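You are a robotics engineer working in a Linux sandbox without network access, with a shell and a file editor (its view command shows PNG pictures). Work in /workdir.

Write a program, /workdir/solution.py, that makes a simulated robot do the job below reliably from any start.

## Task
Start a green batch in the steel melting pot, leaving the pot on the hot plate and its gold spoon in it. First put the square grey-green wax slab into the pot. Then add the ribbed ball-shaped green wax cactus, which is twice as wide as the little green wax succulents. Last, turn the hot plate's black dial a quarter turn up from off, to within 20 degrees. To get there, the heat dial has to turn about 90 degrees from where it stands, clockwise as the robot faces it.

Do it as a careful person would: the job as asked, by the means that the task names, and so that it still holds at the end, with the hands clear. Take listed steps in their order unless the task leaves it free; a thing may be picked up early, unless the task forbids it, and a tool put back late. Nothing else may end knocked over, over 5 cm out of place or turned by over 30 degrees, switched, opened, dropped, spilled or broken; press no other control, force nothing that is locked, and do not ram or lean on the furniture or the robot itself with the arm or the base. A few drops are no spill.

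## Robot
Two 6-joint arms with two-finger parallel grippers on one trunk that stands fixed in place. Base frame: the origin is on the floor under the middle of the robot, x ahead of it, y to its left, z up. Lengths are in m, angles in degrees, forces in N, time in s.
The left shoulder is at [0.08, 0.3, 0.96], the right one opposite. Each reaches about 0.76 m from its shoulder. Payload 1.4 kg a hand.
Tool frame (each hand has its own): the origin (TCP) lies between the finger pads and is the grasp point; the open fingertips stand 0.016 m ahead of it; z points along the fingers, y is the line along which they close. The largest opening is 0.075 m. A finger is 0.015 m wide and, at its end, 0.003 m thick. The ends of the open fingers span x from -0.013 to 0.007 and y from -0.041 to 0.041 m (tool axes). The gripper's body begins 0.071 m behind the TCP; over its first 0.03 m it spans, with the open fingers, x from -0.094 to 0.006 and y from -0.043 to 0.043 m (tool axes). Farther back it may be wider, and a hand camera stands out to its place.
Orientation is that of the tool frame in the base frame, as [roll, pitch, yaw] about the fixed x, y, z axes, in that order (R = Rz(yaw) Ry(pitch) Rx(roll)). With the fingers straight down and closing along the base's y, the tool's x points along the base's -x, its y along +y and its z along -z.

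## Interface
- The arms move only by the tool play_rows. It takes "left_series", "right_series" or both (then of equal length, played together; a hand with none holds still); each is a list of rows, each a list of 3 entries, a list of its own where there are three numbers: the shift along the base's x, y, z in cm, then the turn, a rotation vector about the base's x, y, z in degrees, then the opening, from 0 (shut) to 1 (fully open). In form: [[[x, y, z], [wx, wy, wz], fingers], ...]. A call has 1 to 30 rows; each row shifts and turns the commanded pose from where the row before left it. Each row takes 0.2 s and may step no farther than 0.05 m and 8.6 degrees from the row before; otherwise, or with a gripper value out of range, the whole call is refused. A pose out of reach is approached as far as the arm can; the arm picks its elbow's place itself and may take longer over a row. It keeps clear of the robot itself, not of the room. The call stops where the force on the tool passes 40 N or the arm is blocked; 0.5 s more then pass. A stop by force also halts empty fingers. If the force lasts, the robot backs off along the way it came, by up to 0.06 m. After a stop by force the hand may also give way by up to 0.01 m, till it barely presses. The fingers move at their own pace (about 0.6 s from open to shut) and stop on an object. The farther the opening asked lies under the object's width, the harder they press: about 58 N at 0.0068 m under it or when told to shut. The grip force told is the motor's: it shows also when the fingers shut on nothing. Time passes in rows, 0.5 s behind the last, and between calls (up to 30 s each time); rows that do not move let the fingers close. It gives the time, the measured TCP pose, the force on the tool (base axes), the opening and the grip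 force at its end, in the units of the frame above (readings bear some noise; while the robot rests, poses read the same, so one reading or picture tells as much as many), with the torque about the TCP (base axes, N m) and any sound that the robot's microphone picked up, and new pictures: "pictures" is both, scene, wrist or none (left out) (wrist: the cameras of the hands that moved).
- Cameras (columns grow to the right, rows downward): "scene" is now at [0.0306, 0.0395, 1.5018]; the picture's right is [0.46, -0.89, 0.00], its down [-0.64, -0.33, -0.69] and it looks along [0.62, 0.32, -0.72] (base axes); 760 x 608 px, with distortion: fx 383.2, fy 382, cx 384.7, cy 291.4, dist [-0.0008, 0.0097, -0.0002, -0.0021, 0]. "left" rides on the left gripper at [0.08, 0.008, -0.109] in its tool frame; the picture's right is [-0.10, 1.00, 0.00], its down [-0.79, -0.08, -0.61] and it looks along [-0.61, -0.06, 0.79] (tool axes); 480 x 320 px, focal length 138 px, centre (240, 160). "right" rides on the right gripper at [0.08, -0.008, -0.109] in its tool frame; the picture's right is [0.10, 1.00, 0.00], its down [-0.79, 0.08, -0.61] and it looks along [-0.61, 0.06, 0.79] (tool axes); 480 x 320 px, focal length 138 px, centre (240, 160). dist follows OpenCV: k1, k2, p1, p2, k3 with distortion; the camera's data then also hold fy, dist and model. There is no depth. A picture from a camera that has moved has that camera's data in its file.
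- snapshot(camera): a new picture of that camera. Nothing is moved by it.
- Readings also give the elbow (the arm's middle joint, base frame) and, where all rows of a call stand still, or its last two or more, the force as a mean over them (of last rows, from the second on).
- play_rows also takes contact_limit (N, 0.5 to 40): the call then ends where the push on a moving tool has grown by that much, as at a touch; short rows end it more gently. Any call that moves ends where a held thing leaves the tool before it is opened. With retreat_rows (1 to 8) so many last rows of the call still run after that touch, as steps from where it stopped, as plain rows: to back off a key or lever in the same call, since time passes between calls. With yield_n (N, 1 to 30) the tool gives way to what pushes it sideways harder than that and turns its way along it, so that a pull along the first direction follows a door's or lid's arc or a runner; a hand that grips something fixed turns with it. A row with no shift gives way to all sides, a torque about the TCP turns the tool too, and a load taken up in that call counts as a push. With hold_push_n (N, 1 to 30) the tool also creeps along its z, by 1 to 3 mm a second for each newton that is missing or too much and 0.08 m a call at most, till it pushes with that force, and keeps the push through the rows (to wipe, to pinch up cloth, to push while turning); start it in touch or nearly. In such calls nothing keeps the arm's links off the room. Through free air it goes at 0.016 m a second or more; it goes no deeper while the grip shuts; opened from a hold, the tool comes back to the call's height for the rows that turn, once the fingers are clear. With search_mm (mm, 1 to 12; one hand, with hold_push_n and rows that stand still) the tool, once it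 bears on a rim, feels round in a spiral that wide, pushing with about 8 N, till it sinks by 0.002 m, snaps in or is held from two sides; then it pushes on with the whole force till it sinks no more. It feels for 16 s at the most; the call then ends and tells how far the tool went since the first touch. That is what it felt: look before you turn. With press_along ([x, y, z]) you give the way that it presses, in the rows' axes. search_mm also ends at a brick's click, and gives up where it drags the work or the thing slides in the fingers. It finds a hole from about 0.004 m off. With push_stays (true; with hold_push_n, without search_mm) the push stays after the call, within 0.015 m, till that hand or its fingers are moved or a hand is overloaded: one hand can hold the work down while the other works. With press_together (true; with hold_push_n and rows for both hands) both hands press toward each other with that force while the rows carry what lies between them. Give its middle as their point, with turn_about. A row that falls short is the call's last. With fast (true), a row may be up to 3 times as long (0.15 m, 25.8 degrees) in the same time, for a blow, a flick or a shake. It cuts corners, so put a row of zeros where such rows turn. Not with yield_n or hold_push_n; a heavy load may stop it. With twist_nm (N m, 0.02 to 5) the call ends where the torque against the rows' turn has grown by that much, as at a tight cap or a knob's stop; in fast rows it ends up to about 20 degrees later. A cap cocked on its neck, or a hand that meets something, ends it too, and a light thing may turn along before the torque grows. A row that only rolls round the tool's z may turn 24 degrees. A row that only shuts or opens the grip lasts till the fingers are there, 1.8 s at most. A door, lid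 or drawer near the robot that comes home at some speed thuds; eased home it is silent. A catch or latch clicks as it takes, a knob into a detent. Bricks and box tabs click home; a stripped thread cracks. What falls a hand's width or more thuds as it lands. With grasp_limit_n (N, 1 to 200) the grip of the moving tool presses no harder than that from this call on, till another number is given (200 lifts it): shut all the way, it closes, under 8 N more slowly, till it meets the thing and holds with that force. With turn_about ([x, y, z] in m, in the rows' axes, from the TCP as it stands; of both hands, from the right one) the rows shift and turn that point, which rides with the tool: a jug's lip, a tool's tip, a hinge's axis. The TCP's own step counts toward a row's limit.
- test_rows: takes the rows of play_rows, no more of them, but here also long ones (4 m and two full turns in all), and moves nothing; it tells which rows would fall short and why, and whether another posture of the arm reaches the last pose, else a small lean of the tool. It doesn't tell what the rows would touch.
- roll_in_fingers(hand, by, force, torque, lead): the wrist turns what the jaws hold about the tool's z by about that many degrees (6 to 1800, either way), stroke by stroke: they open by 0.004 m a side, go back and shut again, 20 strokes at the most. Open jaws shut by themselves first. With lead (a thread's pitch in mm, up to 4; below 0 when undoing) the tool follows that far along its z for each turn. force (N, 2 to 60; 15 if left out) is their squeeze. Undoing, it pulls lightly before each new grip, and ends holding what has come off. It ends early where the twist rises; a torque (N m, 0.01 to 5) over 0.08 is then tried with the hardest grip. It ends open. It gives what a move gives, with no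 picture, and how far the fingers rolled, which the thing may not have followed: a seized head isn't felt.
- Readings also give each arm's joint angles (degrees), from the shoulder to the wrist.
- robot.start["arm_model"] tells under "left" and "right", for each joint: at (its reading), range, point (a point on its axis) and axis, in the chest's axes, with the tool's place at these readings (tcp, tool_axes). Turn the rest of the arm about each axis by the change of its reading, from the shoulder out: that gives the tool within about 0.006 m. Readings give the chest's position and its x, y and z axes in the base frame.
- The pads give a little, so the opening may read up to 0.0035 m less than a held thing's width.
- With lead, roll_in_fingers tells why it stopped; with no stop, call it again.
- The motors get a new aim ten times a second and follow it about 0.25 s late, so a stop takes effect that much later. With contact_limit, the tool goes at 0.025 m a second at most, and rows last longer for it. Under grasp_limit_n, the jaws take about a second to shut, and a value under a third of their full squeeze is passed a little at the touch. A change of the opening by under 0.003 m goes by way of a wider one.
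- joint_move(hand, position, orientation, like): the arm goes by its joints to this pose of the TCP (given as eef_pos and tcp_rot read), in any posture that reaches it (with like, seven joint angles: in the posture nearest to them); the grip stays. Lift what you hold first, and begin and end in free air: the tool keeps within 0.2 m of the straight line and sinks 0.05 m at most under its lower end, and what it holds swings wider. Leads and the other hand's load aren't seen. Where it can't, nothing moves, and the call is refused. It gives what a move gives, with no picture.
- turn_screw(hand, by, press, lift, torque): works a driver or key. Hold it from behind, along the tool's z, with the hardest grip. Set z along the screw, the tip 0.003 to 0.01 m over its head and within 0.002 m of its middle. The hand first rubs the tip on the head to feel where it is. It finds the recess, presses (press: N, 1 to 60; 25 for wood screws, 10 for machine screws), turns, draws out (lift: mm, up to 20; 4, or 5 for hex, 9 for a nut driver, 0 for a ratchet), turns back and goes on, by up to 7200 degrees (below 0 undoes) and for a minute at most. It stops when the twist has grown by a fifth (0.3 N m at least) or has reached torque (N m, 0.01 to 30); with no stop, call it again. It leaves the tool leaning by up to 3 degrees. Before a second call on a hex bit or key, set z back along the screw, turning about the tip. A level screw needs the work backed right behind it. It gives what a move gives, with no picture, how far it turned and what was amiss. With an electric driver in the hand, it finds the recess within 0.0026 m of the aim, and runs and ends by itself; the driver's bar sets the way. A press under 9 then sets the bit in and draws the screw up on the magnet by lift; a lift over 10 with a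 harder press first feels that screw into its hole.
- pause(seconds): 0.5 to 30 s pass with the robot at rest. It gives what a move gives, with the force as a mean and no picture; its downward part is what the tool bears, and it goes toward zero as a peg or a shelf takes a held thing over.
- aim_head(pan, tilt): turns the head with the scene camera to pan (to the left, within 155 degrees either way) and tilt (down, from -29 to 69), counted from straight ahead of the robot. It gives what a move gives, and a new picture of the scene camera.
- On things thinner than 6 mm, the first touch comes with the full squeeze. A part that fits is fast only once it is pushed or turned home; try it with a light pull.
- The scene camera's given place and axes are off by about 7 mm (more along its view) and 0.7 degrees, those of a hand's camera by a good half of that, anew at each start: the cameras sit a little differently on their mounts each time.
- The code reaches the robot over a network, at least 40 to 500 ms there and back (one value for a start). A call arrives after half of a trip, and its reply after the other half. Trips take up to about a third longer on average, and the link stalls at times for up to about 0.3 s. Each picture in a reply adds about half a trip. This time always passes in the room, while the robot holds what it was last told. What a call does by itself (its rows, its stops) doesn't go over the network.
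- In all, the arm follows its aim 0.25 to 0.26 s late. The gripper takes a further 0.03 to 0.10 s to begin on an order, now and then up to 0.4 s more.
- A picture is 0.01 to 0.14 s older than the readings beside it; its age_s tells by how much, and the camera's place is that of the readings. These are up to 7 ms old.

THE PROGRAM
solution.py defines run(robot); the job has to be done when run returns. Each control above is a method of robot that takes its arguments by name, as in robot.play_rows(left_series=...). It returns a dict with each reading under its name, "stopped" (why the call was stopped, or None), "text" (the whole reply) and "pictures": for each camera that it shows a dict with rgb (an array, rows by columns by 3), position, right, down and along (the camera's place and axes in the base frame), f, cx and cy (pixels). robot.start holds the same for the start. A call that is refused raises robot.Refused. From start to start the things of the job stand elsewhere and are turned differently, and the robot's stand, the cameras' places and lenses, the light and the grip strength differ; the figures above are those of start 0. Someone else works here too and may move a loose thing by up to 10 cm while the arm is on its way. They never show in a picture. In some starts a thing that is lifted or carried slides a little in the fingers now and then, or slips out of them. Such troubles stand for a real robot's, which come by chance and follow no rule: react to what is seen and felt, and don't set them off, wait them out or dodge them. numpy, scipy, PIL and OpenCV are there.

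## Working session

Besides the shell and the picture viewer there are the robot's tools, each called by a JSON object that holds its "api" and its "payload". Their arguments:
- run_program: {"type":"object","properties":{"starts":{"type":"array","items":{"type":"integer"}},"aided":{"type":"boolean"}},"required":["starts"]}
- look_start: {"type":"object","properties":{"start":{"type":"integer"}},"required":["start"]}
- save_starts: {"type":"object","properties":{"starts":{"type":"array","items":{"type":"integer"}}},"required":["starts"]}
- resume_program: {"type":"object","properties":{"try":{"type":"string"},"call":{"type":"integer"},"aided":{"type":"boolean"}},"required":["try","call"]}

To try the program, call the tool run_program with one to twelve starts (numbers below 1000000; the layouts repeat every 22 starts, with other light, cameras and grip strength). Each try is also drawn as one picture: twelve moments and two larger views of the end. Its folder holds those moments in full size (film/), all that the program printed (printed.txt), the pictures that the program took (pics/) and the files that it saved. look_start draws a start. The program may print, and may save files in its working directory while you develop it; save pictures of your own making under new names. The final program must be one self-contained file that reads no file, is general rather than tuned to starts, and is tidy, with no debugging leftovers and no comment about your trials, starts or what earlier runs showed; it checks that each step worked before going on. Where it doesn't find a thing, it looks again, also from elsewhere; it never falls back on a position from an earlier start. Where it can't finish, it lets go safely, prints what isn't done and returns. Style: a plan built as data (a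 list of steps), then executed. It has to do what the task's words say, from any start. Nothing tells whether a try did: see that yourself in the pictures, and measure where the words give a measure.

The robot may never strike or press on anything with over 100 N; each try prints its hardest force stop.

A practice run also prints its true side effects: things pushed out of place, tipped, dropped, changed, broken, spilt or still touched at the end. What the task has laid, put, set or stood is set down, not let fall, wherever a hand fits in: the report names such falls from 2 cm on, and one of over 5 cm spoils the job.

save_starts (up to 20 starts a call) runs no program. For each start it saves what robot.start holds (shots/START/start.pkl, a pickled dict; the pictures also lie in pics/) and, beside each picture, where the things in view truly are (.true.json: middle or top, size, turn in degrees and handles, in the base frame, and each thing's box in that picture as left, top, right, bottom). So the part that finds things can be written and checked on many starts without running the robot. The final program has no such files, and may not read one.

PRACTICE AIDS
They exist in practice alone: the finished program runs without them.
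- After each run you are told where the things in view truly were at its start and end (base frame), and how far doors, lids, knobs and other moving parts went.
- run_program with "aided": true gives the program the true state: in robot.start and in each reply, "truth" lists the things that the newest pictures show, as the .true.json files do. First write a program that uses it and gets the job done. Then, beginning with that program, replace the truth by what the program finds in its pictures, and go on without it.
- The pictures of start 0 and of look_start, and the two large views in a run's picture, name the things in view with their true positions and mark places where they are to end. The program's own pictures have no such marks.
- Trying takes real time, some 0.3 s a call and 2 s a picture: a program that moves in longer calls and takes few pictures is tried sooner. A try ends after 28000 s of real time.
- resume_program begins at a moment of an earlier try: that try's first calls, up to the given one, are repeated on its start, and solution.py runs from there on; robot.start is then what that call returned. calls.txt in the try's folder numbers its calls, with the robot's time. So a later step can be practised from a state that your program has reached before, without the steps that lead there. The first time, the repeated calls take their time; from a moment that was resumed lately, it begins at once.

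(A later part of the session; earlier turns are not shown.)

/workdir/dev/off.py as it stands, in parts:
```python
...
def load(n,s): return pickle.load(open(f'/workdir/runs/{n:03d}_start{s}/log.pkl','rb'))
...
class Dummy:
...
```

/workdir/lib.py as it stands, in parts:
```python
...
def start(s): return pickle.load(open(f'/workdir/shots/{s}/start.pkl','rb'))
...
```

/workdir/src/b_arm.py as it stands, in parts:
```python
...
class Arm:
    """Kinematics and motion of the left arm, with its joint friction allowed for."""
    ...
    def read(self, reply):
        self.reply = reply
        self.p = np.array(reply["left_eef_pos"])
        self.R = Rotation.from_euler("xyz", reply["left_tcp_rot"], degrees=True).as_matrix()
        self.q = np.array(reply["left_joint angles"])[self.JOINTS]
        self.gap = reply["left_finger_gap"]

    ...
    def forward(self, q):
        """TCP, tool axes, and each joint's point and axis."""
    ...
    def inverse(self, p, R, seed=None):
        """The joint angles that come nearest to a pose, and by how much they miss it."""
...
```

```bash
cd /workdir; cat src/f_wax.py src/g_release.py; cat dev/off.py dev/sheet.py
```

```text
# ---------------------------------------------------------------- the wax

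SLAB_SIDE, SLAB_HEIGHT = 0.056, 0.019
CACTUS_RADIUS, CACTUS_HEIGHT = 0.026, 0.028

Pose = namedtuple("Pose", "p R")   # of a piece of wax: the middle of its underside, and its axes


def rounded_square(side, z, corner=0.011):
    quarters = [(side / 2 - corner) * np.sqrt(2) * heading(a + 45.0) + corner * heading(a + np.linspace(0, 90, 5))
                for a in (0, 90, 180, 270)]
    return np.vstack(quarters) + z * UP


def balanced(view, around):
    """The picture without its colour cast, judged by the grey and white table tops."""
    h, w = view.grey.shape
    pixels = np.stack(np.meshgrid(np.arange(2, w, 5), np.arange(2, h, 5)), -1).reshape(-1, 2)
    colours = np.log(cv2.blur(view.rgb, (5, 5))[pixels[:, 1], pixels[:, 0]] + 1)
    near = np.linalg.norm(view.on_level(pixels, TABLE) - around, axis=1) < 0.3
    tints = (colours - colours[:, 1:2])[near & view.sees(pixels) & (colours.min(1) > 4.2) & (colours.max(1) < 5.5)]
    cast = np.zeros(3)
    for width in (0.15, 0.08, 0.05):
        close = np.abs(tints - cast).max(1) < width
        if close.sum() > 30:
            cast = np.median(tints[close], 0)
    return view.rgb * np.exp(-cast).astype(np.float32)


class Slab:
    name = "wax slab"
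    width, height = SLAB_SIDE, SLAB_HEIGHT
    opening, squeeze, tilt, overreach = 0.075, 25, 0, 0.004   # how it is gripped
    outline = rounded_square(SLAB_SIDE, SLAB_HEIGHT)
    body = np.vstack([outline, lattice((0.025, 0.025, 0), 0.008)])

    @staticmethod
    def pixels(rgb):
        red, green, blue = np.moveaxis(np.log(cv2.GaussianBlur(rgb, (0, 0), 1.3) + 5), -1, 0)
        return (green - blue > 0.085) & (green - blue < 0.33) & (green - red > -0.005) & (green - red < 0.15)

    @staticmethod
    def edge_image(rgb):
        red, green, blue = np.moveaxis(rgb, -1, 0)
        return np.maximum(2 * green - red - blue, -5) + 0.1 * green

    @staticmethod
    def judge(view, blob):
        """The pose of a slab that would show as this blob, and how badly its size fits."""
        flat = view.on_level(np.argwhere(blob)[:, ::-1], TABLE + SLAB_HEIGHT)[:, :2]
        centre, size, yaw = cv2.minAreaRect(flat.astype(np.float32))
        misfit = np.abs(np.log((np.array(size) + 1e-6) / (SLAB_SIDE + 0.003))).max()
        return Pose(np.array([*centre, TABLE]), turn([0, 0, yaw])), misfit


class Cactus:
    name = "wax cactus"
    width, height = 2 * CACTUS_RADIUS, CACTUS_HEIGHT
    opening, squeeze, tilt, overreach = 0.069, 25, 28, -0.003
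    outline = np.vstack([circle(CACTUS_RADIUS * r, CACTUS_HEIGHT * z, 24) for r, z in
                         [(0.96, 0.02), (1, 0.2), (0.95, 0.45), (0.8, 0.72), (0.58, 0.91), (0.3, 1)]])
    body = np.vstack([outline[::2], lattice((0.017, 0.017, 0), 0.008)])

    @staticmethod
    def pixels(rgb):
        red, green, blue = np.moveaxis(np.log(cv2.GaussianBlur(rgb, (0, 0), 1.0) + 8), -1, 0)
        return (green - red > 0.2) & (green - blue > 0.15)

    @staticmethod
    def edge_image(rgb):
        red, green, blue = np.moveaxis(rgb, -1, 0)
        return np.clip((green - np.maximum(red, blue)) / np.sqrt(green + 10), 0, 2.5)

    @staticmethod
    def judge(view, blob):
        """The pose of a cactus that would show as this blob, and how badly its size fits."""
        depth = ndimage.distance_transform_edt(ndimage.binary_fill_holes(blob))
        pixel = np.argwhere(depth > 0.9 * depth.max()).mean(0)[::-1]
        centre = view.on_level([pixel], TABLE + 0.4 * CACTUS_HEIGHT)[0]
        pose = Pose(np.array([*centre[:2], TABLE]), np.eye(3))
        expected = cv2.distanceTransform(view.mask(pose.p + Cactus.outline), cv2.DIST_L2, 5).max()
        return pose, abs(np.log(depth.max() / max(expected, 1)))


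def spot_wax(view, wax, around, radius, tolerance):
    """The blob of this wax's colour whose size fits best, as a pose on the table."""
    rgb = balanced(view, around)
    mask = cv2.morphologyEx(wax.pixels(rgb).astype(np.uint8), cv2.MORPH_CLOSE, np.ones((3, 3)))
    mask = cv2.morphologyEx(mask & (1 - view.hidden), cv2.MORPH_OPEN, np.ones((3, 3)))
    count, labels, stats, centres = cv2.connectedComponentsWithStats(mask)
    near = np.linalg.norm(view.on_level(centres, TABLE) - around, axis=1) < radius
    found = [wax.judge(view, labels == i) for i in range(1, count) if near[i] and stats[i, cv2.CC_STAT_AREA] > 50]
    DEBUG.append(sorted(round(float(f[1]), 2) for f in found)[:3])
    pose, misfit = min(found, key=lambda f: f[1], default=(None, 9))
    return pose if misfit < tolerance else None


def measure_wax(view, wax, last):
    """The pose of a piece of wax that lies where it was seen last, or not far from there."""
    image = wax.edge_image(balanced(view, last.p))

    def fitted(guess):
        fit = fit_outlines([(view, image, lambda x: guess.p + x[:3] + wax.outline @ (turn(x[3] * UP) @ guess.R).T, None)],
                           np.zeros(4), [0.02, 0.02, 0.02, 10], (8, 6, 4, 2.5, 2))
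        pose = Pose(guess.p + fit.x[:3], turn(fit.x[3] * UP) @ guess.R)
        shown = view.mask(pose.p + wax.outline @ pose.R.T) > view.hidden
        coloured = np.sum(wax.pixels(balanced(view, last.p)) & shown) / max(shown.sum(), 1)
        DEBUG.append((round(fit.agreement, 2), round(float(coloured), 2), round(float(pose.p[2] - TABLE), 3)))
        return pose, fit.agreement * (coloured > 0.4) * (-0.03 < pose.p[2] - TABLE < 0.04)

    spotted = spot_wax(view, wax, last.p, 0.16, 0.4)
    pose, agreement = max((fitted(guess) for guess in (spotted, last) if guess), key=lambda fit: fit[1])
    return pose if agreement > 0.5 else None


def measure_held(view, wax, held, R):
    """The pose of held wax in the tool frame.  It can slide along the pads and pivot between them."""
    def moved(x):
        return Pose(turn(x[3:]) @ held.p + x[:3], turn(x[3:]) @ held.R)

    def outline(x):
        pose = moved(x)
        return view.tcp + (pose.p + wax.outline @ pose.R.T) @ R.T

    image = wax.edge_image(balanced(view, view.tcp * [1, 1, 0] + TABLE * UP))
    fit = fit_outlines([(view, image, outline, None)], np.zeros(6), [0.006, 0.001, 0.004, 1, 4, 2], (9, 6, 4, 2.5, 2))
    DEBUG.append(("held", round(fit.agreement, 2), (fit.x * [1e3, 1e3, 1e3, 1, 1, 1]).round(1).tolist()))
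    return moved(fit.x) if fit.agreement > 0.45 else None


def share_in_pot(view, wax, rim):
    """How much of the pot's mouth shows this wax's colour."""
    mouth = view.mask(rim + circle(POT_INNER - 0.004)) > view.hidden
    return np.sum(wax.pixels(balanced(view, rim * [1, 1, 0] + TABLE * UP)) & mouth) / max(mouth.sum(), 1)


# ---------------------------------------------------------------- where to let go in the pot

SHELF_FRONT, SHELF_LOW, SHELF_HIGH = 0.18, TABLE + 0.215, TABLE + 0.24

Pot = namedtuple("Pot", "rim handle spoon")   # the rim's middle, the handle's yaw, the spoon's ends


def pot_bodies(pot):
    """Convex bodies that enclose the pot with its spoon, and its handle."""
    bodies = [pot.rim + np.vstack([circle(POT_OUTER + 0.01, z, 12) for z in (0.025, -POT_DEPTH)])]
    if pot.handle is not None:
        box = lattice((1, 1, 1), 1) * [0.06, 0.026, 0.012] + [HANDLE_LENGTH - 0.05, 0, -0.004]
        bodies.append(pot.rim + box @ turn(pot.handle * UP).T)
    return bodies


def hand_points(gap):
    """Points on the fingers, the gripper's body and its camera, in the tool frame."""
    points = []
    for z in np.arange(TIP, -0.066, -0.006):
        thick = np.interp(z, [-0.0476, -0.01, TIP], [0.0225, 0.006, 0.0025])
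        back = np.interp(z, [-0.053, -0.045, -0.03, TIP], [-0.094, -0.068, -0.0476, -0.006])
        points += [[x, side * (gap / 2 + t), z] for x in (back, UNDERSIDE) for t in (0, thick) for side in (1, -1)]
    points += [[x, y, z] for x in (0.008, -0.094) for y in np.linspace(-0.045, 0.045, 5) for z in (-0.064, -0.09)]
    points += [[x, 0.008, -0.122] for x in np.arange(-0.01, 0.08, 0.012)]
    points += [[x, y, z] for x, z in [(0.075, -0.122), (0.09, -0.108), (0.108, -0.126), (0.092, -0.141)]
               for y in (-0.007, 0.023)]
    return np.array(points)


def floor_under(points, pot, side_gap, top_gap, floor):
    """How low points may be lowered over the pot; all heights count from its rim."""
    flat = points[..., :2]
    wall = POT_INNER - 0.002 - side_gap
    bottom = floor + top_gap
    height = np.interp(np.linalg.norm(flat, axis=-1),
                       [wall - 0.012, wall - 0.001, wall, POT_INNER, POT_OUTER + 0.012, POT_OUTER + 0.013],
                       [bottom, max(bottom, 0.015 - POT_DEPTH), -0.002, top_gap + 0.002, top_gap + 0.002, -0.06])
    along, aside = flat @ heading(pot.handle)[:2], flat @ heading(pot.handle + 90)[:2]
    over_handle = (along > POT_OUTER) & (along < HANDLE_LENGTH + 0.015) & (np.abs(aside) < HANDLE_HALF_WIDTH + 0.018)
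    height = np.where(over_handle, np.maximum(height, 0.01), height)
    low, span = pot.spoon[0], pot.spoon[1] - pot.spoon[0]
    share = np.clip((flat - low[:2]) @ span[:2] / (span[:2] @ span[:2]), 0, 1)
    over_spoon = np.linalg.norm(flat - low[:2] - share[..., None] * span[:2], axis=-1) < max(side_gap, 0.0045)
    return np.where(over_spoon, np.maximum(height, low[2] + share * span[2] + 0.002), height)


def plan_release(arm, desk, pot, wax, held, error, floor):
    """The reachable tool pose that holds the wax lowest in the pot and touches nothing.

    held is the wax's pose in the tool frame; error turns read tool axes into true ones."""
    hand = hand_points(wax.width + 0.002)
    body = held.p + wax.body @ held.R.T
    middle = held.p + held.R[:, 2] * wax.height / 2
    radial = bearing(pot.rim - arm.points[0])
    places = lattice((0.024, 0.024, 0), 0.004)
    options = []
    for swing, tilt, roll in lattice((3, 5, 2), 1) * [10, 4, 12] + [0, 44, 0]:
        R = tool_axes(radial + swing, tilt, roll)
        tcp = places - R @ middle * [1, 1, 0]
        for points, gaps in ((hand, (0.006, 0.006, -POT_DEPTH)), (body, (0.004, 0.002, floor))):
            cloud = tcp[:, None] + points @ R.T
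            lift = (floor_under(cloud, pot, *gaps) - cloud[..., 2]).max(1)
            tcp[:, 2] += lift if points is hand else np.maximum(lift, 0)
        cloud = pot.rim + tcp[:, None] + hand @ R.T
        under_shelf = ((desk.from_base(cloud)[..., 0] > SHELF_FRONT - 0.012) & (cloud[..., 2] > SHELF_LOW - 0.09)).any(1)
        cost = tcp[:, 2] + (R @ middle)[2] + 0.15 * np.linalg.norm(places, axis=1) + under_shelf
        best = cost.argmin()
        options.append((cost[best] + 6e-5 * (abs(swing) + abs(roll)), tcp[best], R, (swing, tilt, roll)))
    for cost, tcp, R, info in sorted(options, key=lambda option: option[0]):
        if cost < 0 and all(arm.reaches(pot.rim + tcp + h * UP, error.T @ R) for h in (0, 0.025)):
            DEBUG.append(info)
            return tcp, R
    raise Failed("no way into the pot")


# ---------------------------------------------------------------- how to reach the dial

def touch_dial(desk, R, normal, tangent, lift, along):
    """The TCP with the fingers' underside lift over the dial's side, their tips along past the touch."""
    return desk.to_base([-0.0055, 0, 0]) + (DIAL_RADIUS + lift) * normal + along * tangent - R @ [UNDERSIDE, 0, TIP]


def plan_rolling(arm, desk, pot, error):
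    """Tool axes that lay the shut fingers on the dial with most room to spare, and the dial's
    normal and clockwise tangent at that place."""
    hand = hand_points(0)
    hand = hand[hand[:, 2] < -0.02]
    options = []
    for place, slant in lattice((6, 6), 1) * 2 + [44, 34]:
        normal = desk.axes @ round_dial(1, 0, place)
        tangent = np.cross(desk.axes[:, 0], normal)
        along = np.cos(np.radians(slant)) * tangent + np.sin(np.radians(slant)) * desk.axes[:, 0]
        R = np.stack([-normal, np.cross(normal, along), along], 1)
        poses = [touch_dial(desk, R, normal, tangent, *at) for at in ((-0.012, 0.014), (0, 0.014), (0.025, -0.008))]
        cloud = np.vstack([p + hand @ R.T for p in poses[1:]])
        flat, over = (cloud - pot.rim)[:, :2], np.maximum(cloud[:, 2] - pot.rim[2], 0)
        handle = heading(pot.handle)[:2]
        on_handle = np.clip(flat @ handle, 0, HANDLE_LENGTH - HANDLE_HALF_WIDTH)[:, None] * handle
        beside_handle = np.maximum(np.linalg.norm(flat - on_handle, axis=1) - HANDLE_HALF_WIDTH, 0)
        room = min(np.hypot(np.maximum(np.linalg.norm(flat, axis=1) - POT_OUTER, 0), over).min(),
                   np.hypot(beside_handle, cloud[:, 2] - pot.rim[2] + 0.004).min() - 0.004,
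                   cloud[:, 2].min() - desk.origin[2] + DIAL_HEIGHT - 0.012, 0.02)
        options.append((room - 2e-4 * np.hypot(place - 44, slant - 33), poses, R, normal, tangent, (place, slant)))
    for merit, poses, R, normal, tangent, info in sorted(options, key=lambda option: -option[0]):
        if all(arm.reaches(p, error.T @ R) for p in poses):
            DEBUG.append((info, round(merit, 3)))
            return R, normal, tangent
    raise Failed("the dial is out of reach")


import sys,glob,pickle;sys.path.insert(0,'/workdir')
for f in sorted(glob.glob('/workdir/src/[a-y]_*.py')): exec(compile(open(f).read(),f,'exec'))
from lib import truth,start,grid,save,bowl
np.set_printoptions(suppress=True,linewidth=200,precision=4)
def hp(o): return np.array(o['left_eef_pos']),Rotation.from_euler('xyz',o['left_tcp_rot'],degrees=True).as_matrix()
def shot(o): return (o['pictures']['left'],*hp(o),o['left_finger_gap'])
def load(n,s): return pickle.load(open(f'/workdir/runs/{n:03d}_start{s}/log.pkl','rb'))
def show(v,curves,c=None,half=60,k=3,flip=True,txt='',img=None,cols=[(0,255,255),(255,0,0),(255,255,0)]):
    uv=v.project(np.vstack(curves)).mean(0) if c is None else v.project(c)
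    M=np.array([[k,0,k*(half-uv[0])],[0,k,k*(half-uv[1])]],float)
    im=cv2.warpAffine((v.rgb if img is None else img).clip(0,255).astype(np.uint8),M,(int(2*half*k),)*2,flags=cv2.INTER_CUBIC)
    for i,cu in enumerate(curves):
        for p in v.project(cu): cv2.circle(im,tuple(((p*k+M[:,2])*16).astype(int)),10,cols[i%len(cols)],-1,cv2.LINE_AA,4)
    if flip: im=np.ascontiguousarray(im[::-1,::-1])
    cv2.putText(im,txt,(4,14),0,.45,(255,255,0));return im
def dense(P,n=6): return np.vstack([np.linspace(a,b,n,endpoint=False) for a,b in zip(P[:-1],P[1:])])
def outline(v,P): e=hull_edges(v,P);return P[e[:,0]]
def mount_of(L): return calibrate_mount([shot(L['open']),shot(L['shut'])])
def desk_of(s): return Desk(truth(s%22)['heat dial']['pivot'],45)
class Dummy:
    def __init__(s,st): s.start=st
def joint_errors(arm,o,dp,dw):
    q=np.array(o['left_joint angles'])[Arm.JOINTS];t,Q,P,A=arm.forward(q)
    J=np.vstack([np.cross(A,t-P).T*np.pi/180/.002,A.T/.3]);return q,np.linalg.solve(J.T@J+np.eye(6)/2**2,J.T@np.r_[dp/.002,dw/.3])
def ortho(v,c,yaw,ur,vr,k):
    A=turn([0,0,yaw]);U,V=np.meshgrid(np.arange(*ur,1/k),-np.arange(*vr,1/k));P=np.array(c)+U[...,None]*A[:,0]+V[...,None]*A[:,1]
    uv=v.project(P).astype(np.float32);im=cv2.remap(v.rgb,uv[...,0],uv[...,1],cv2.INTER_CUBIC).clip(0,255).astype(np.uint8)
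    m=(np.abs((U+.01)%.02-.01)<.6/k)&(np.abs((V+.01)%.02-.01)<.6/k);im[ndimage.binary_dilation(m)]=(0,255,255);return im
def unwrap_img(v,dd,r=.0155,a0=-170,a1=60,k=3):
    a=np.arange(a0,a1,1/k);x=np.arange(.004,-.019,-.00027/k*1.5);P=dd.to_base(round_dial(r,x[:,None],a[None]))
    uv=v.project(P).astype(np.float32);im=(cv2.remap(v.rgb,uv[...,0],uv[...,1],cv2.INTER_CUBIC)*1.8).clip(0,255).astype(np.uint8)
    for t in range(-150,a1,50): im[:8,int((t-a0)*k)]=(255,0,0)
    for t in (0,-.005,-.01,-.015): im[np.abs(x-t).argmin(),:10]=(255,0,0)
    return im
def st(o):
    s=o['state'];return s['mount'],Desk(*s['desk']),s['error'],Pot(*s['pot'])
def draw_lines(v,d,ln):
    im=v.rgb.clip(0,255).astype(np.uint8).copy();im=cv2.resize(im,None,fx=1.3,fy=1.3)
    off=np.abs(ln.slant(d.axes))
    for n,m,l,o,no in zip(ln.normal,ln.middle,ln.length,off,ln.noise):
        t=np.cross(n,m);c=v.project(v.pos+m);e=unit(v.project(v.pos+m+.01*t)-c)*l/2
        col=[(255,0,0),(0,255,0),(0,128,255)][o.argmin()] if o.min()<3*no+.009 else (255,255,255)
        cv2.line(im,tuple(((c-e)*1.3).astype(int)),tuple(((c+e)*1.3).astype(int)),col,1,cv2.LINE_AA)
    return np.ascontiguousarray(im[::-1,::-1])

def replay(L):
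    """Yield (index, tag, reply, job, view) with the job's state as logged, using the present look()."""
    J=Job(Dummy(start(0)))
    for i,(t,o) in enumerate(L):
        if 'state' not in o or t=='cal': continue
        s=o['state'];J.mount=s['mount'];J.desk=Desk(*s['desk']);J.pot=Pot(*s['pot']);W={w.name:w for w in (Slab,Cactus)}
        J.places={W[k]:v and Pose(*v) for k,v in s['places'].items()};J.wax=W.get(s['wax']);J.held=s['held'] and Pose(*s['held'])
        J.arm.read(o);J.shot=lambda:shot(o)
        if t in('open','shut','bottom','released'): continue
        DEBUG.clear();v=J.look();yield i,t,o,J,v
import sys,glob,pickle,numpy as np,cv2
sys.path.insert(0,'/workdir');from lib import grid,save
# usage: sheet.py run start [tag substrings...]
L=pickle.load(open(f'/workdir/runs/{int(sys.argv[1]):03d}_start{sys.argv[2]}/log.pkl','rb'));ims=[]
for i,(t,o) in enumerate(L):
    if 'left' not in o['pictures'] or t=='cal': continue
    if sys.argv[3:] and not any((a in t) if not a[0].isdigit() else int(a.split('-')[0])<=i<=int(a.split('-')[-1]) for a in sys.argv[3:]): continue
    im=o['pictures']['left']['rgb'][::-1,::-1][70:,90:390].copy();cv2.putText(im,f'{i} {t}',(4,14),0,.45,(255,255,0));ims.append(im)
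n=min(len(ims),6 if len(ims)>12 else 4);im=grid(ims,n)
if n<6: im=cv2.resize(im,None,fx=1.4,fy=1.4,interpolation=cv2.INTER_CUBIC)
save('/tmp/a.png',im)
```

```bash
cd /workdir; cat > dev/plays.py <<'E'
import sys;exec(open('/workdir/dev/off.py').read())
n,s=int(sys.argv[1]),sys.argv[2]
P=pickle.load(open(f'/workdir/runs/{n:03d}_start{s}/plays.pkl','rb'));L=load(n,s)
arm=Arm(Dummy(start(0)))
a,b=(map(int,sys.argv[3].split('-')) if sys.argv[3:] else (0,999))
for i,p in enumerate(P):
    if not a<=i<=b: continue
    g=arm.forward(p['goal'])[0];qc=arm.inverse(*p['cmd'],p['goal'])[0];qm=arm.inverse(p['p'],p['R'],p['goal'])[0]
    print(i,L[min(p['log'],len(L)-1)][0][:10].ljust(10),'n%d r%d'%(p['n'],p['rest']),'t%.1f'%p['t'],'el%.0f'%p['goal'][2],'err',((p['p']-g)*1e3).round(0).astype(int).tolist(),'cmd-m',(qc-qm).round(1).tolist(),'trim',p['trim'].round(1).tolist())
E
python dev/plays.py 14 4 | head -70
```

```text
0 cal        n3 r0 t1.4 el82 err [-1, 0, 0] cmd-m [-0.0, -0.7, -0.5, 0.2, -0.0, -0.0] trim [0.0, 0.0, 0.0, 0.0, 0.0, 0.0]
1 cal        n16 r2 t5.9 el118 err [1, -4, -1] cmd-m [-0.9, 0.0, -0.1, -0.3, -0.4, -0.1] trim [0.0, 0.0, 0.0, 0.0, 0.0, 0.0]
2 cal        n0 r2 t7.6 el118 err [1, -4, -1] cmd-m [-1.1, 0.0, -0.1, -0.3, -0.7, -0.2] trim [0.0, 0.0, 0.0, 0.0, 0.0, 0.0]
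3 cal        n0 r2 t9.9 el118 err [1, -3, -1] cmd-m [-0.9, 0.1, -0.1, -0.1, -0.5, -0.3] trim [0.0, 0.0, 0.0, 0.0, 0.0, 0.0]
4 handle     n24 r2 t19.1 el25 err [0, -3, 1] cmd-m [-0.1, 2.2, -3.4, 2.4, 0.1, -0.3] trim [0.0, 0.0, 0.0, 0.0, 0.0, 0.0]
5 pick wax s n0 r2 t21.5 el25 err [-1, -2, 0] cmd-m [-0.1, 2.4, -3.7, 2.4, 0.1, -0.3] trim [0.0, 0.0, 0.0, 0.0, 0.0, 0.0]
6 pick wax s n10 r0 t24.5 el39 err [0, 1, -5] cmd-m [0.4, -1.4, 0.9, -0.1, 0.6, -0.2] trim [0.0, 0.0, 0.0, 0.0, 0.0, 0.0]
7 pick wax s n4 r2 t26.6 el41 err [3, -1, 2] cmd-m [0.1, 0.2, 0.7, -0.5, -0.1, 0.1] trim [0.0, 0.0, 0.0, 0.0, 0.0, 0.0]
8 pick wax s n5 r1 t29.5 el60 err [-3, 1, -6] cmd-m [0.1, 0.0, 0.0, 0.1, -0.2, -0.4] trim [0.0, 0.0, 0.0, 0.0, 0.0, 0.0]
9 pick wax s n1 r1 t30.8 el60 err [-1, 1, -3] cmd-m [0.0, -0.9, -0.2, 0.2, -0.1, -0.2] trim [-0.1, -0.4, -0.3, 0.3, 0.1, -0.0]
10 pick wax s n1 r1 t32.1 el60 err [1, -1, 3] cmd-m [0.1, -0.8, -0.2, 0.1, -0.1, 0.2] trim [-0.1, -0.7, -0.3, 0.2, 0.1, 0.1]
11 pick wax s n1 r1 t33.4 el60 err [1, -2, 6] cmd-m [0.1, -0.1, 0.5, -0.6, -0.1, 0.0] trim [-0.0, -0.4, -0.3, 0.2, 0.1, 0.2]
12 pick wax s n1 r1 t34.8 el60 err [0, -1, 0] cmd-m [0.0, 0.2, 0.6, -0.4, -0.0, -0.0] trim [-0.0, -0.2, 0.2, -0.3, 0.1, 0.0]
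13 open       n5 r1 t37.6 el63 err [1, -1, 1] cmd-m [-0.2, 0.6, 0.5, -0.3, -0.2, -0.2] trim [-0.0, -0.2, 0.2, -0.3, 0.1, 0.0]
14 shut       n0 r2 t40.5 el63 err [0, -1, 1] cmd-m [-0.2, 0.6, 0.5, -0.2, 0.1, -0.2] trim [-0.0, -0.2, 0.2, -0.3, 0.1, 0.0]
15 shut       n0 r5 t42.4 el63 err [0, -1, 1] cmd-m [-0.2, 0.6, 0.5, -0.2, 0.1, -0.2] trim [-0.0, -0.2, 0.2, -0.3, 0.1, 0.0]
16 lifted     n3 r0 t44.6 el62 err [3, -1, -1] cmd-m [-0.1, -1.1, 0.1, 0.3, -0.2, -0.2] trim [-0.0, -0.2, 0.2, -0.3, 0.1, 0.0]
17 lifted     n5 r1 t46.7 el48 err [0, 1, -3] cmd-m [-0.1, -0.9, -0.8, 0.3, -0.3, -0.2] trim [-0.0, -0.2, 0.2, -0.3, 0.1, 0.0]
18 over wax s n4 r0 t49.1 el43 err [2, 0, 1] cmd-m [-0.1, -0.8, -0.1, 0.2, 0.1, -0.2] trim [-0.0, -0.2, 0.2, -0.3, 0.1, 0.0]
19 over wax s n12 r2 t52.8 el38 err [1, 3, -1] cmd-m [0.0, 0.7, -1.4, 0.4, -0.3, 0.2] trim [-0.0, -0.2, 0.2, -0.3, 0.1, 0.0]
20 down 0.040 n5 r1 t58.8 el39 err [1, 1, 2] cmd-m [0.2, 0.5, -0.3, -0.4, 0.3, -0.1] trim [-0.0, -0.2, 0.2, -0.3, 0.1, 0.0]
21 down 0.040 n1 r1 t60.1 el39 err [1, 1, 2] cmd-m [0.3, 0.5, -0.0, -0.3, 0.1, 0.0] trim [0.0, -0.1, 0.2, -0.2, -0.0, 0.1]
22 down 0.040 n1 r1 t61.4 el39 err [0, 0, -3] cmd-m [0.2, 0.2, 0.3, -0.6, 0.0, 0.1] trim [0.1, -0.1, 0.4, -0.2, -0.0, 0.2]
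23 down 0.040 n1 r1 t62.7 el39 err [-1, 0, -3] cmd-m [0.1, -0.1, 0.2, -0.7, -0.1, 0.1] trim [0.0, -0.3, 0.5, -0.3, -0.1, 0.2]
24 down 0.040 n1 r1 t64.1 el39 err [1, 0, 0] cmd-m [0.1, -0.3, 0.2, -0.7, -0.2, 0.1] trim [0.0, -0.4, 0.3, -0.4, -0.2, 0.2]
25 down 0.012 n3 r1 t66.6 el37 err [-2, 2, 0] cmd-m [0.3, 1.1, -1.7, 0.6, 0.2, -0.2] trim [0.0, -0.4, 0.3, -0.4, -0.2, 0.2]
26 down 0.012 n1 r1 t67.9 el37 err [1, -1, 1] cmd-m [0.2, 0.6, -0.8, 0.4, 0.3, -0.2] trim [0.1, 0.2, -0.8, 0.1, -0.1, 0.1]
27 down -0.02 n4 r1 t70.6 el36 err [1, 0, 4] cmd-m [0.0, 1.0, -0.9, 0.2, -0.1, -0.1] trim [0.1, 0.2, -0.8, 0.1, -0.1, 0.1]
28 down -0.02 n1 r1 t71.9 el36 err [0, -1, -5] cmd-m [0.1, 0.4, -0.6, 0.5, 0.3, 0.0] trim [0.2, 0.3, -0.5, 0.2, 0.1, 0.2]
29 down -0.02 n1 r1 t73.2 el36 err [-2, 0, -9] cmd-m [-0.0, -0.5, -1.1, 0.5, 0.0, -0.1] trim [0.2, -0.1, -0.5, 0.3, 0.2, 0.2]
30 down -0.02 n1 r1 t74.6 el36 err [2, 0, 16] cmd-m [-0.0, -0.2, 0.3, -0.7, -0.1, -0.2] trim [0.1, -0.4, -0.8, 0.2, -0.0, 0.1]
31 down -0.02 n1 r1 t75.9 el36 err [-3, -1, -14] cmd-m [-0.1, -0.3, -0.5, -0.3, -0.1, -0.4] trim [0.1, 0.0, 0.3, -0.5, 0.1, 0.1]
32 bottom     n4 r1 t78.6 el41 err [-2, 0, -13] cmd-m [-0.1, -0.4, 0.4, -0.4, -0.5, -0.2] trim [0.1, 0.0, 0.3, -0.5, 0.1, 0.1]
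33 released   n0 r2 t80.7 el41 err [0, 0, -13] cmd-m [-0.0, -0.3, 0.1, 0.3, -0.3, -0.2] trim [0.1, 0.0, 0.3, -0.5, 0.1, 0.1]
34 released   n0 r3 t82.2 el41 err [0, 0, -12] cmd-m [-0.0, -0.4, 0.2, 0.2, -0.3, -0.2] trim [0.1, 0.0, 0.3, -0.5, 0.1, 0.1]
35 check wax  n6 r0 t84.9 el34 err [1, -1, -4] cmd-m [-0.1, -1.2, 0.1, 0.1, 0.2, -0.0] trim [0.1, 0.0, 0.3, -0.5, 0.1, 0.1]
36 check wax  n4 r2 t87.1 el25 err [0, -1, 1] cmd-m [-0.0, 0.7, -2.8, 1.6, -0.2, -0.2] trim [0.1, 0.0, 0.3, -0.5, 0.1, 0.1]
37 pick wax c n0 r2 t89.4 el25 err [0, 0, 20] cmd-m [-0.0, 1.0, 0.0, 0.3, -0.2, -0.2] trim [0.1, 0.0, 0.3, -0.5, 0.1, 0.1]
38 pick wax c n23 r0 t94.9 el115 err [-3, -2, -1] cmd-m [-0.2, 0.0, -0.0, -0.6, 0.3, 0.2] trim [0.1, 0.0, 0.3, -0.5, 0.1, 0.1]
39 pick wax c n4 r2 t97.0 el126 err [-1, -2, -4] cmd-m [-0.4, 0.4, -0.2, 0.5, 0.2, -0.0] trim [0.1, 0.0, 0.3, -0.5, 0.1, 0.1]
40 pick wax c n4 r1 t99.8 el125 err [2, -1, -3] cmd-m [-0.3, 0.1, -0.4, 0.3, -0.3, -0.3] trim [0.1, 0.0, 0.3, -0.5, 0.1, 0.1]
41 pick wax c n1 r1 t101.1 el125 err [-3, -1, -3] cmd-m [-0.2, -0.6, -0.3, 0.1, -0.2, -0.1] trim [-0.1, -0.3, 0.1, 0.3, 0.0, 0.0]
42 pick wax c n1 r1 t102.4 el125 err [1, 0, 2] cmd-m [-0.2, -0.8, -0.1, -0.3, -0.2, 0.1] trim [-0.0, -0.6, 0.2, -0.1, 0.1, 0.1]
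43 open       n5 r1 t105.4 el122 err [1, 1, 5] cmd-m [-0.1, 0.7, -0.2, -1.0, -0.4, -0.3] trim [-0.0, -0.6, 0.2, -0.1, 0.1, 0.1]
44 open       n1 r1 t106.7 el122 err [3, 2, 2] cmd-m [-0.0, 0.5, 0.1, -0.1, -0.5, -0.4] trim [0.0, -0.1, 0.3, -0.4, -0.0, 0.1]
45 open       n1 r1 t108.0 el122 err [0, -1, -1] cmd-m [-0.1, 0.4, 0.1, 0.4, -0.3, -0.1] trim [0.0, -0.1, 0.4, 0.0, -0.1, -0.0]
46 shut       n0 r2 t111.0 el122 err [-2, -1, -2] cmd-m [0.1, 0.3, 0.1, 0.0, -0.1, -0.1] trim [0.0, -0.1, 0.4, 0.0, -0.1, -0.0]
47 shut       n0 r5 t112.9 el122 err [-2, -1, -2] cmd-m [0.1, 0.3, 0.1, 0.0, -0.1, -0.0] trim [0.0, -0.1, 0.4, 0.0, -0.1, -0.0]
48 lifted     n2 r0 t114.8 el121 err [-4, -2, -4] cmd-m [-0.1, -1.0, -0.5, 0.2, -0.4, -0.4] trim [0.0, -0.1, 0.4, 0.0, -0.1, -0.0]
49 lifted     n5 r1 t116.9 el125 err [-3, -2, -5] cmd-m [0.1, -1.2, 0.4, 0.5, 0.2, 0.1] trim [0.0, -0.1, 0.4, 0.0, -0.1, -0.0]
50 over wax c n4 r0 t119.4 el112 err [-3, -1, -4] cmd-m [0.3, -0.5, -1.1, 0.6, 0.2, 0.2] trim [0.0, -0.1, 0.4, 0.0, -0.1, -0.0]
51 over wax c n19 r2 t124.6 el40 err [-2, -1, -5] cmd-m [0.1, 1.2, -2.4, 1.0, -0.5, -0.5] trim [0.0, -0.1, 0.4, 0.0, -0.1, -0.0]
52 down 0.040 n6 r1 t131.2 el29 err [-1, -1, -4] cmd-m [0.2, 0.3, -0.4, 0.3, 0.2, 0.2] trim [0.0, -0.1, 0.4, 0.0, -0.1, -0.0]
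53 down 0.040 n1 r1 t132.5 el29 err [-1, 0, 5] cmd-m [0.1, -0.3, 1.8, -1.4, 0.2, 0.1] trim [0.0, -0.2, 0.2, -0.0, -0.1, -0.1]
54 down 0.040 n1 r1 t133.8 el29 err [-3, 1, -22] cmd-m [0.2, -2.0, 1.1, -1.7, 0.2, 0.1] trim [0.0, -0.6, 1.6, -1.2, -0.1, -0.1]
55 down 0.040 n1 r1 t135.2 el29 err [2, -1, 10] cmd-m [0.2, -1.0, -0.5, -0.2, 0.3, 0.0] trim [0.0, -1.5, 0.9, -1.3, -0.1, -0.1]
56 down 0.040 n1 r1 t136.5 el29 err [-1, 1, 4] cmd-m [0.3, 1.0, -2.1, 1.1, 0.3, 0.0] trim [0.0, -0.8, 0.3, -0.3, -0.1, -0.1]
57 down 0.012 n3 r1 t139.1 el37 err [-1, 1, -7] cmd-m [-0.1, -2.2, 2.0, -1.7, -0.5, -0.3] trim [0.0, -0.8, 0.3, -0.3, -0.1, -0.1]
58 down 0.012 n1 r1 t140.4 el37 err [-2, -1, -2] cmd-m [-0.1, -1.9, 0.9, -1.2, -0.4, -0.3] trim [0.1, -1.5, 1.1, -1.1, -0.1, -0.1]
59 down 0.012 n1 r1 t141.8 el37 err [2, 0, 6] cmd-m [-0.1, -1.3, 0.4, -0.6, -0.3, -0.3] trim [0.0, -1.3, 0.6, -1.0, -0.1, -0.1]
60 down 0.012 n1 r1 t143.1 el37 err [0, 0, 1] cmd-m [-0.0, -0.8, 0.2, -0.2, -0.2, -0.2] trim [0.1, -1.1, 0.6, -0.6, -0.0, -0.0]
61 down -0.01 n3 r1 t145.6 el34 err [-1, 0, 6] cmd-m [-0.1, 0.8, -1.2, 0.3, -0.2, 0.2] trim [0.1, -1.1, 0.6, -0.6, -0.0, -0.0]
62 down -0.01 n1 r1 t146.9 el34 err [-1, 0, 2] cmd-m [-0.0, 0.7, -1.1, 0.1, 0.1, 0.1] trim [0.1, -0.2, -0.3, -0.2, 0.1, -0.1]
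63 bottom     n3 r1 t149.4 el38 err [0, -1, -8] cmd-m [-0.1, -0.4, 0.1, -0.0, -0.1, 0.2] trim [0.1, -0.2, -0.3, -0.2, 0.1, -0.1]
64 released   n0 r2 t151.5 el38 err [2, -1, -4] cmd-m [-0.0, -0.5, 0.9, -0.2, 0.0, 0.1] trim [0.1, -0.2, -0.3, -0.2, 0.1, -0.1]
65 released   n0 r3 t153.0 el38 err [2, -1, -4] cmd-m [-0.0, -0.5, 0.9, -0.2, 0.0, 0.1] trim [0.1, -0.2, -0.3, -0.2, 0.1, -0.1]
66 check wax  n7 r0 t156.0 el25 err [4, -2, 14] cmd-m [-0.2, 0.9, 0.0, 0.9, -0.3, 0.1] trim [0.1, -0.2, -0.3, -0.2, 0.1, -0.1]
67 check wax  n2 r2 t157.7 el29 err [0, -2, -5] cmd-m [0.1, -3.1, 4.0, -2.2, 0.5, 0.3] trim [0.1, -0.2, -0.3, -0.2, 0.1, -0.1]
68 dial0      n9 r0 t162.1 el57 err [3, -6, 9] cmd-m [-0.1, -1.0, 1.8, -0.4, 0.1, -0.2] trim [0.1, -0.2, -0.3, -0.2, 0.1, -0.1]
69 dial0      n2 r2 t163.8 el62 err [0, -3, -3] cmd-m [-0.1, 0.1, -0.1, 0.2, 0.0, -0.2] trim [0.1, -0.2, -0.3, -0.2, 0.1, -0.1]Exception ignored on flushing sys.stdout:
BrokenPipeError: [Errno 32] Broken pipe
```

```bash
cd /workdir; cat runs/014_start17/say.txt | cut -c1-220; python - <<'E'
import sys;exec(open('/workdir/dev/off.py').read())
print(start(0)['arm_model']['left'])
E
```

```text
survey 44.500 [0.654,0.244,0.778] 0.9463278 [0.708,0.335,0.88]   | [0.86]
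pot [2.0,10.7,-12.2] [2.2,-4.9,-1.8]   | [[0.03,0.52,0.93],[0.19,0.47],0.77,(0.74,[-1.0,0.2,-0.2])]
handle 181   | []
look 0.120 [-2.2,14.6,-2.2] [0.0,-3.6,-2.0]   | [[0.03],(0.97,0.98,-0.002),(0.97,0.98,-0.002)]
look 0.045 [2.6,-2.9,-0.2] [-0.7,-4.3,-2.5]   | [[0.03],(0.97,1.0,-0.002),(0.97,1.0,-0.002)]
grip 0.054 25.700 [11.6,-2.8,19.6]   | []
lifted 0.054 [11.4,-0.3,19.7]   | [('held',0.93,[-0.4,-0.0,0.2,0.2,0.6,-0.9])]
pot [9.4,-1.3,-3.8] [2.5,-4.4,-2.5]   | [('held',0.75,[-2.3,0.5,7.1,0.0,1.7,-0.1]),0.84,(0.76,[3.4,1.7,-2.3])]
plan [-6.9,-3.3,-5.3] -0.048 -44.910 0.29608572 [9.7,0.2,26.4]   | [((20),(52),(0))]
down 0.040 [8.6,0.9,3.6] [2.4,-3.8,-2.1] [-3.6,1.2,84.5]   | [('held',0.71,[1.2,-0.2,-2.9,0.1,1.2,-0.3]),0.74,(0.77,[5.6,3.9,-2.4])]
down 0.012 [5.4,3.6,-4.2] [2.2,-4.0,-2.4] [-0.1,-0.5,58.0]   | [('held',0.86,[-0.4,-0.4,-0.5,0.0,0.3,0.5]),(0.69,[5.4,3.6,-4.2])]
down -0.024 [-3.5,-2.0,3.7] [2.2,-2.9,-2.9] [13.8,0.9,79.6]   | [('held',0.78,[-1.0,0.3,2.0,0.0,-1.2,0.2]),(0.4,[-3.5,-2.0,3.7])]
bottom [-0.0,0.7,-2.1] [6.7,0.3,-2.5]   | []
pot [2.9,-10.6,26.3] [2.5,-3.9,-2.3]   | [0.33,(0.43,[-3.1,4.4,2.3])]
share 0.002 0.000   | []
look 0.120 [8.7,-7.2,-13.5] [3.6,-3.4,-3.9]   | [[0.19],(0.85,0.85,-0.013),(0.85,0.86,-0.013)]
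look 0.045 [-2.1,3.6,2.2] [3.6,-3.6,-3.8]   | [[0.34],(0.65,0.87,-0.01),(0.66,0.87,-0.011)]
grip 0.049 22.700 [8.9,-1.1,19.9]   | []
lifted 0.049 [9.6,-1.0,20.7]   | [('held',0.48,[-1.3,-1.0,1.7,-0.0,5.7,0.3])]
pot False [2.1,-4.8,-2.2]   | [('held',0.78,[-0.9,-0.0,2.2,-0.1,3.2,0.3]),0.21]
pot [-12.7,7.0,-28.5] [2.1,-4.2,-2.6]   | [('held',0.79,[0.9,0.8,-0.6,-0.2,0.8,0.1]),0.81,(0.72,[3.8,1.0,-1.5])]
plan [-6.8,-2.8,-4.1] -0.033 -47.634 0.13917169 [11.1,-0.0,21.6]   | [((20),(56),(0))]
down 0.040 [16.7,1.7,3.0] [1.9,-3.8,-2.7] [2.8,0.3,90.7]   | [('held',0.66,[2.1,-0.4,-3.5,0.0,2.0,-0.2]),0.79,(0.83,[1.7,0.2,0.0])]
down 0.012 [1.0,5.0,-4.1] [2.2,-3.9,-2.5] [-1.1,2.1,51.5]   | [('held',0.77,[-0.9,-0.3,0.3,-0.3,2.3,1.0]),(0.55,[1.0,5.0,-4.1])]
down -0.016 [-7.2,1.5,0.6] [3.6,-4.2,-3.5] [-5.8,1.4,-3.9]   | [('held',0.84,[-5.8,-0.4,4.7,0.0,11.1,-0.2]),(0.43,[-7.2,1.5,0.6])]
bottom [9.9,0.2,30.3] [-16.0,-1.3,-0.3]   | []
pot [-2.6,-5.6,3.9] [2.4,-4.6,-2.7]   | [0.85,(0.75,[1.9,1.9,-0.6])]
share 0.000 0.223   | []
dial0 [8.5,0.8,-13.0] [0.3,-4.2,-3.6]   | [(4,1.39)]
dial1 [3.1,-0.8,-5.6] [1.1,-5.0,-3.6]   | [(((44),(32)),(0.02)),(2,0.83)]
dial2 [-2.1,1.3,0.7] [1.8,-4.9,-3.4]   | [(2,1.11)]
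angle -3.592 [0.0]   | [0.73]
dial2 [-0.9,0.1,-0.1] [1.6,-4.6,-3.3]   | [(2,1.1)]
angle 24.434 [26.4]   | [0.84]
dial2 [-0.7,-0.7,-0.1] [1.6,-4.6,-3.2]   | [(2,1.1)]
angle 38.356 [40.9]   | [0.83]
dial2 [1.7,1.5,-0.1] [1.6,-4.6,-3.5]   | [(2,1.11)]
angle 60.583 [60.6]   | [0.64]
dial2 [0.1,-0.2,0.1] [1.7,-4.4,-3.1]   | [(2,1.11)]
angle 84.572 [87.0]   | [0.83]
{'at': [-0.18, 26.63, 0.0, 93.08, 60.11, 90.33, -0.28], 'range': [[-148.0, 173.0], [-88.0, 118.0], [0.0, 0.0], [2.0, 175.0], [-88.0, 88.0], [2.0, 178.0], [-118.0, 118.0]], 'point': [[0.06, 0.3, -0.0409], [0.08, 0.3, 0.0], [0.08, 0.3, 0.0], [0.1983, 0.3004, 0.236], [0.4409, 0.3012, 0.1667], [0.4806, 0.3013, 0.0928], [0.4412, 0.3014, 0.0574]], 'axis': [[0.0, 0.0, -1.0], [-0.0031, 1.0, 0.0], [0.0, 0.0, 0.0], [-0.0031, 1.0, 0.0], [-0.0031, 1.0, 0.0], [1.0, 0.0031, 0.003], [-0.003, -0.0057, 1.0]], 'slides': [False, False, False, False, False, False, False], 'tcp': [0.3976, 0.3022, -0.0738], 'tool_axes': [[-1.0, 0.0017, -0.003], [0.0017, 1.0, 0.0058], [0.003, 0.0057, -1.0]]}
```

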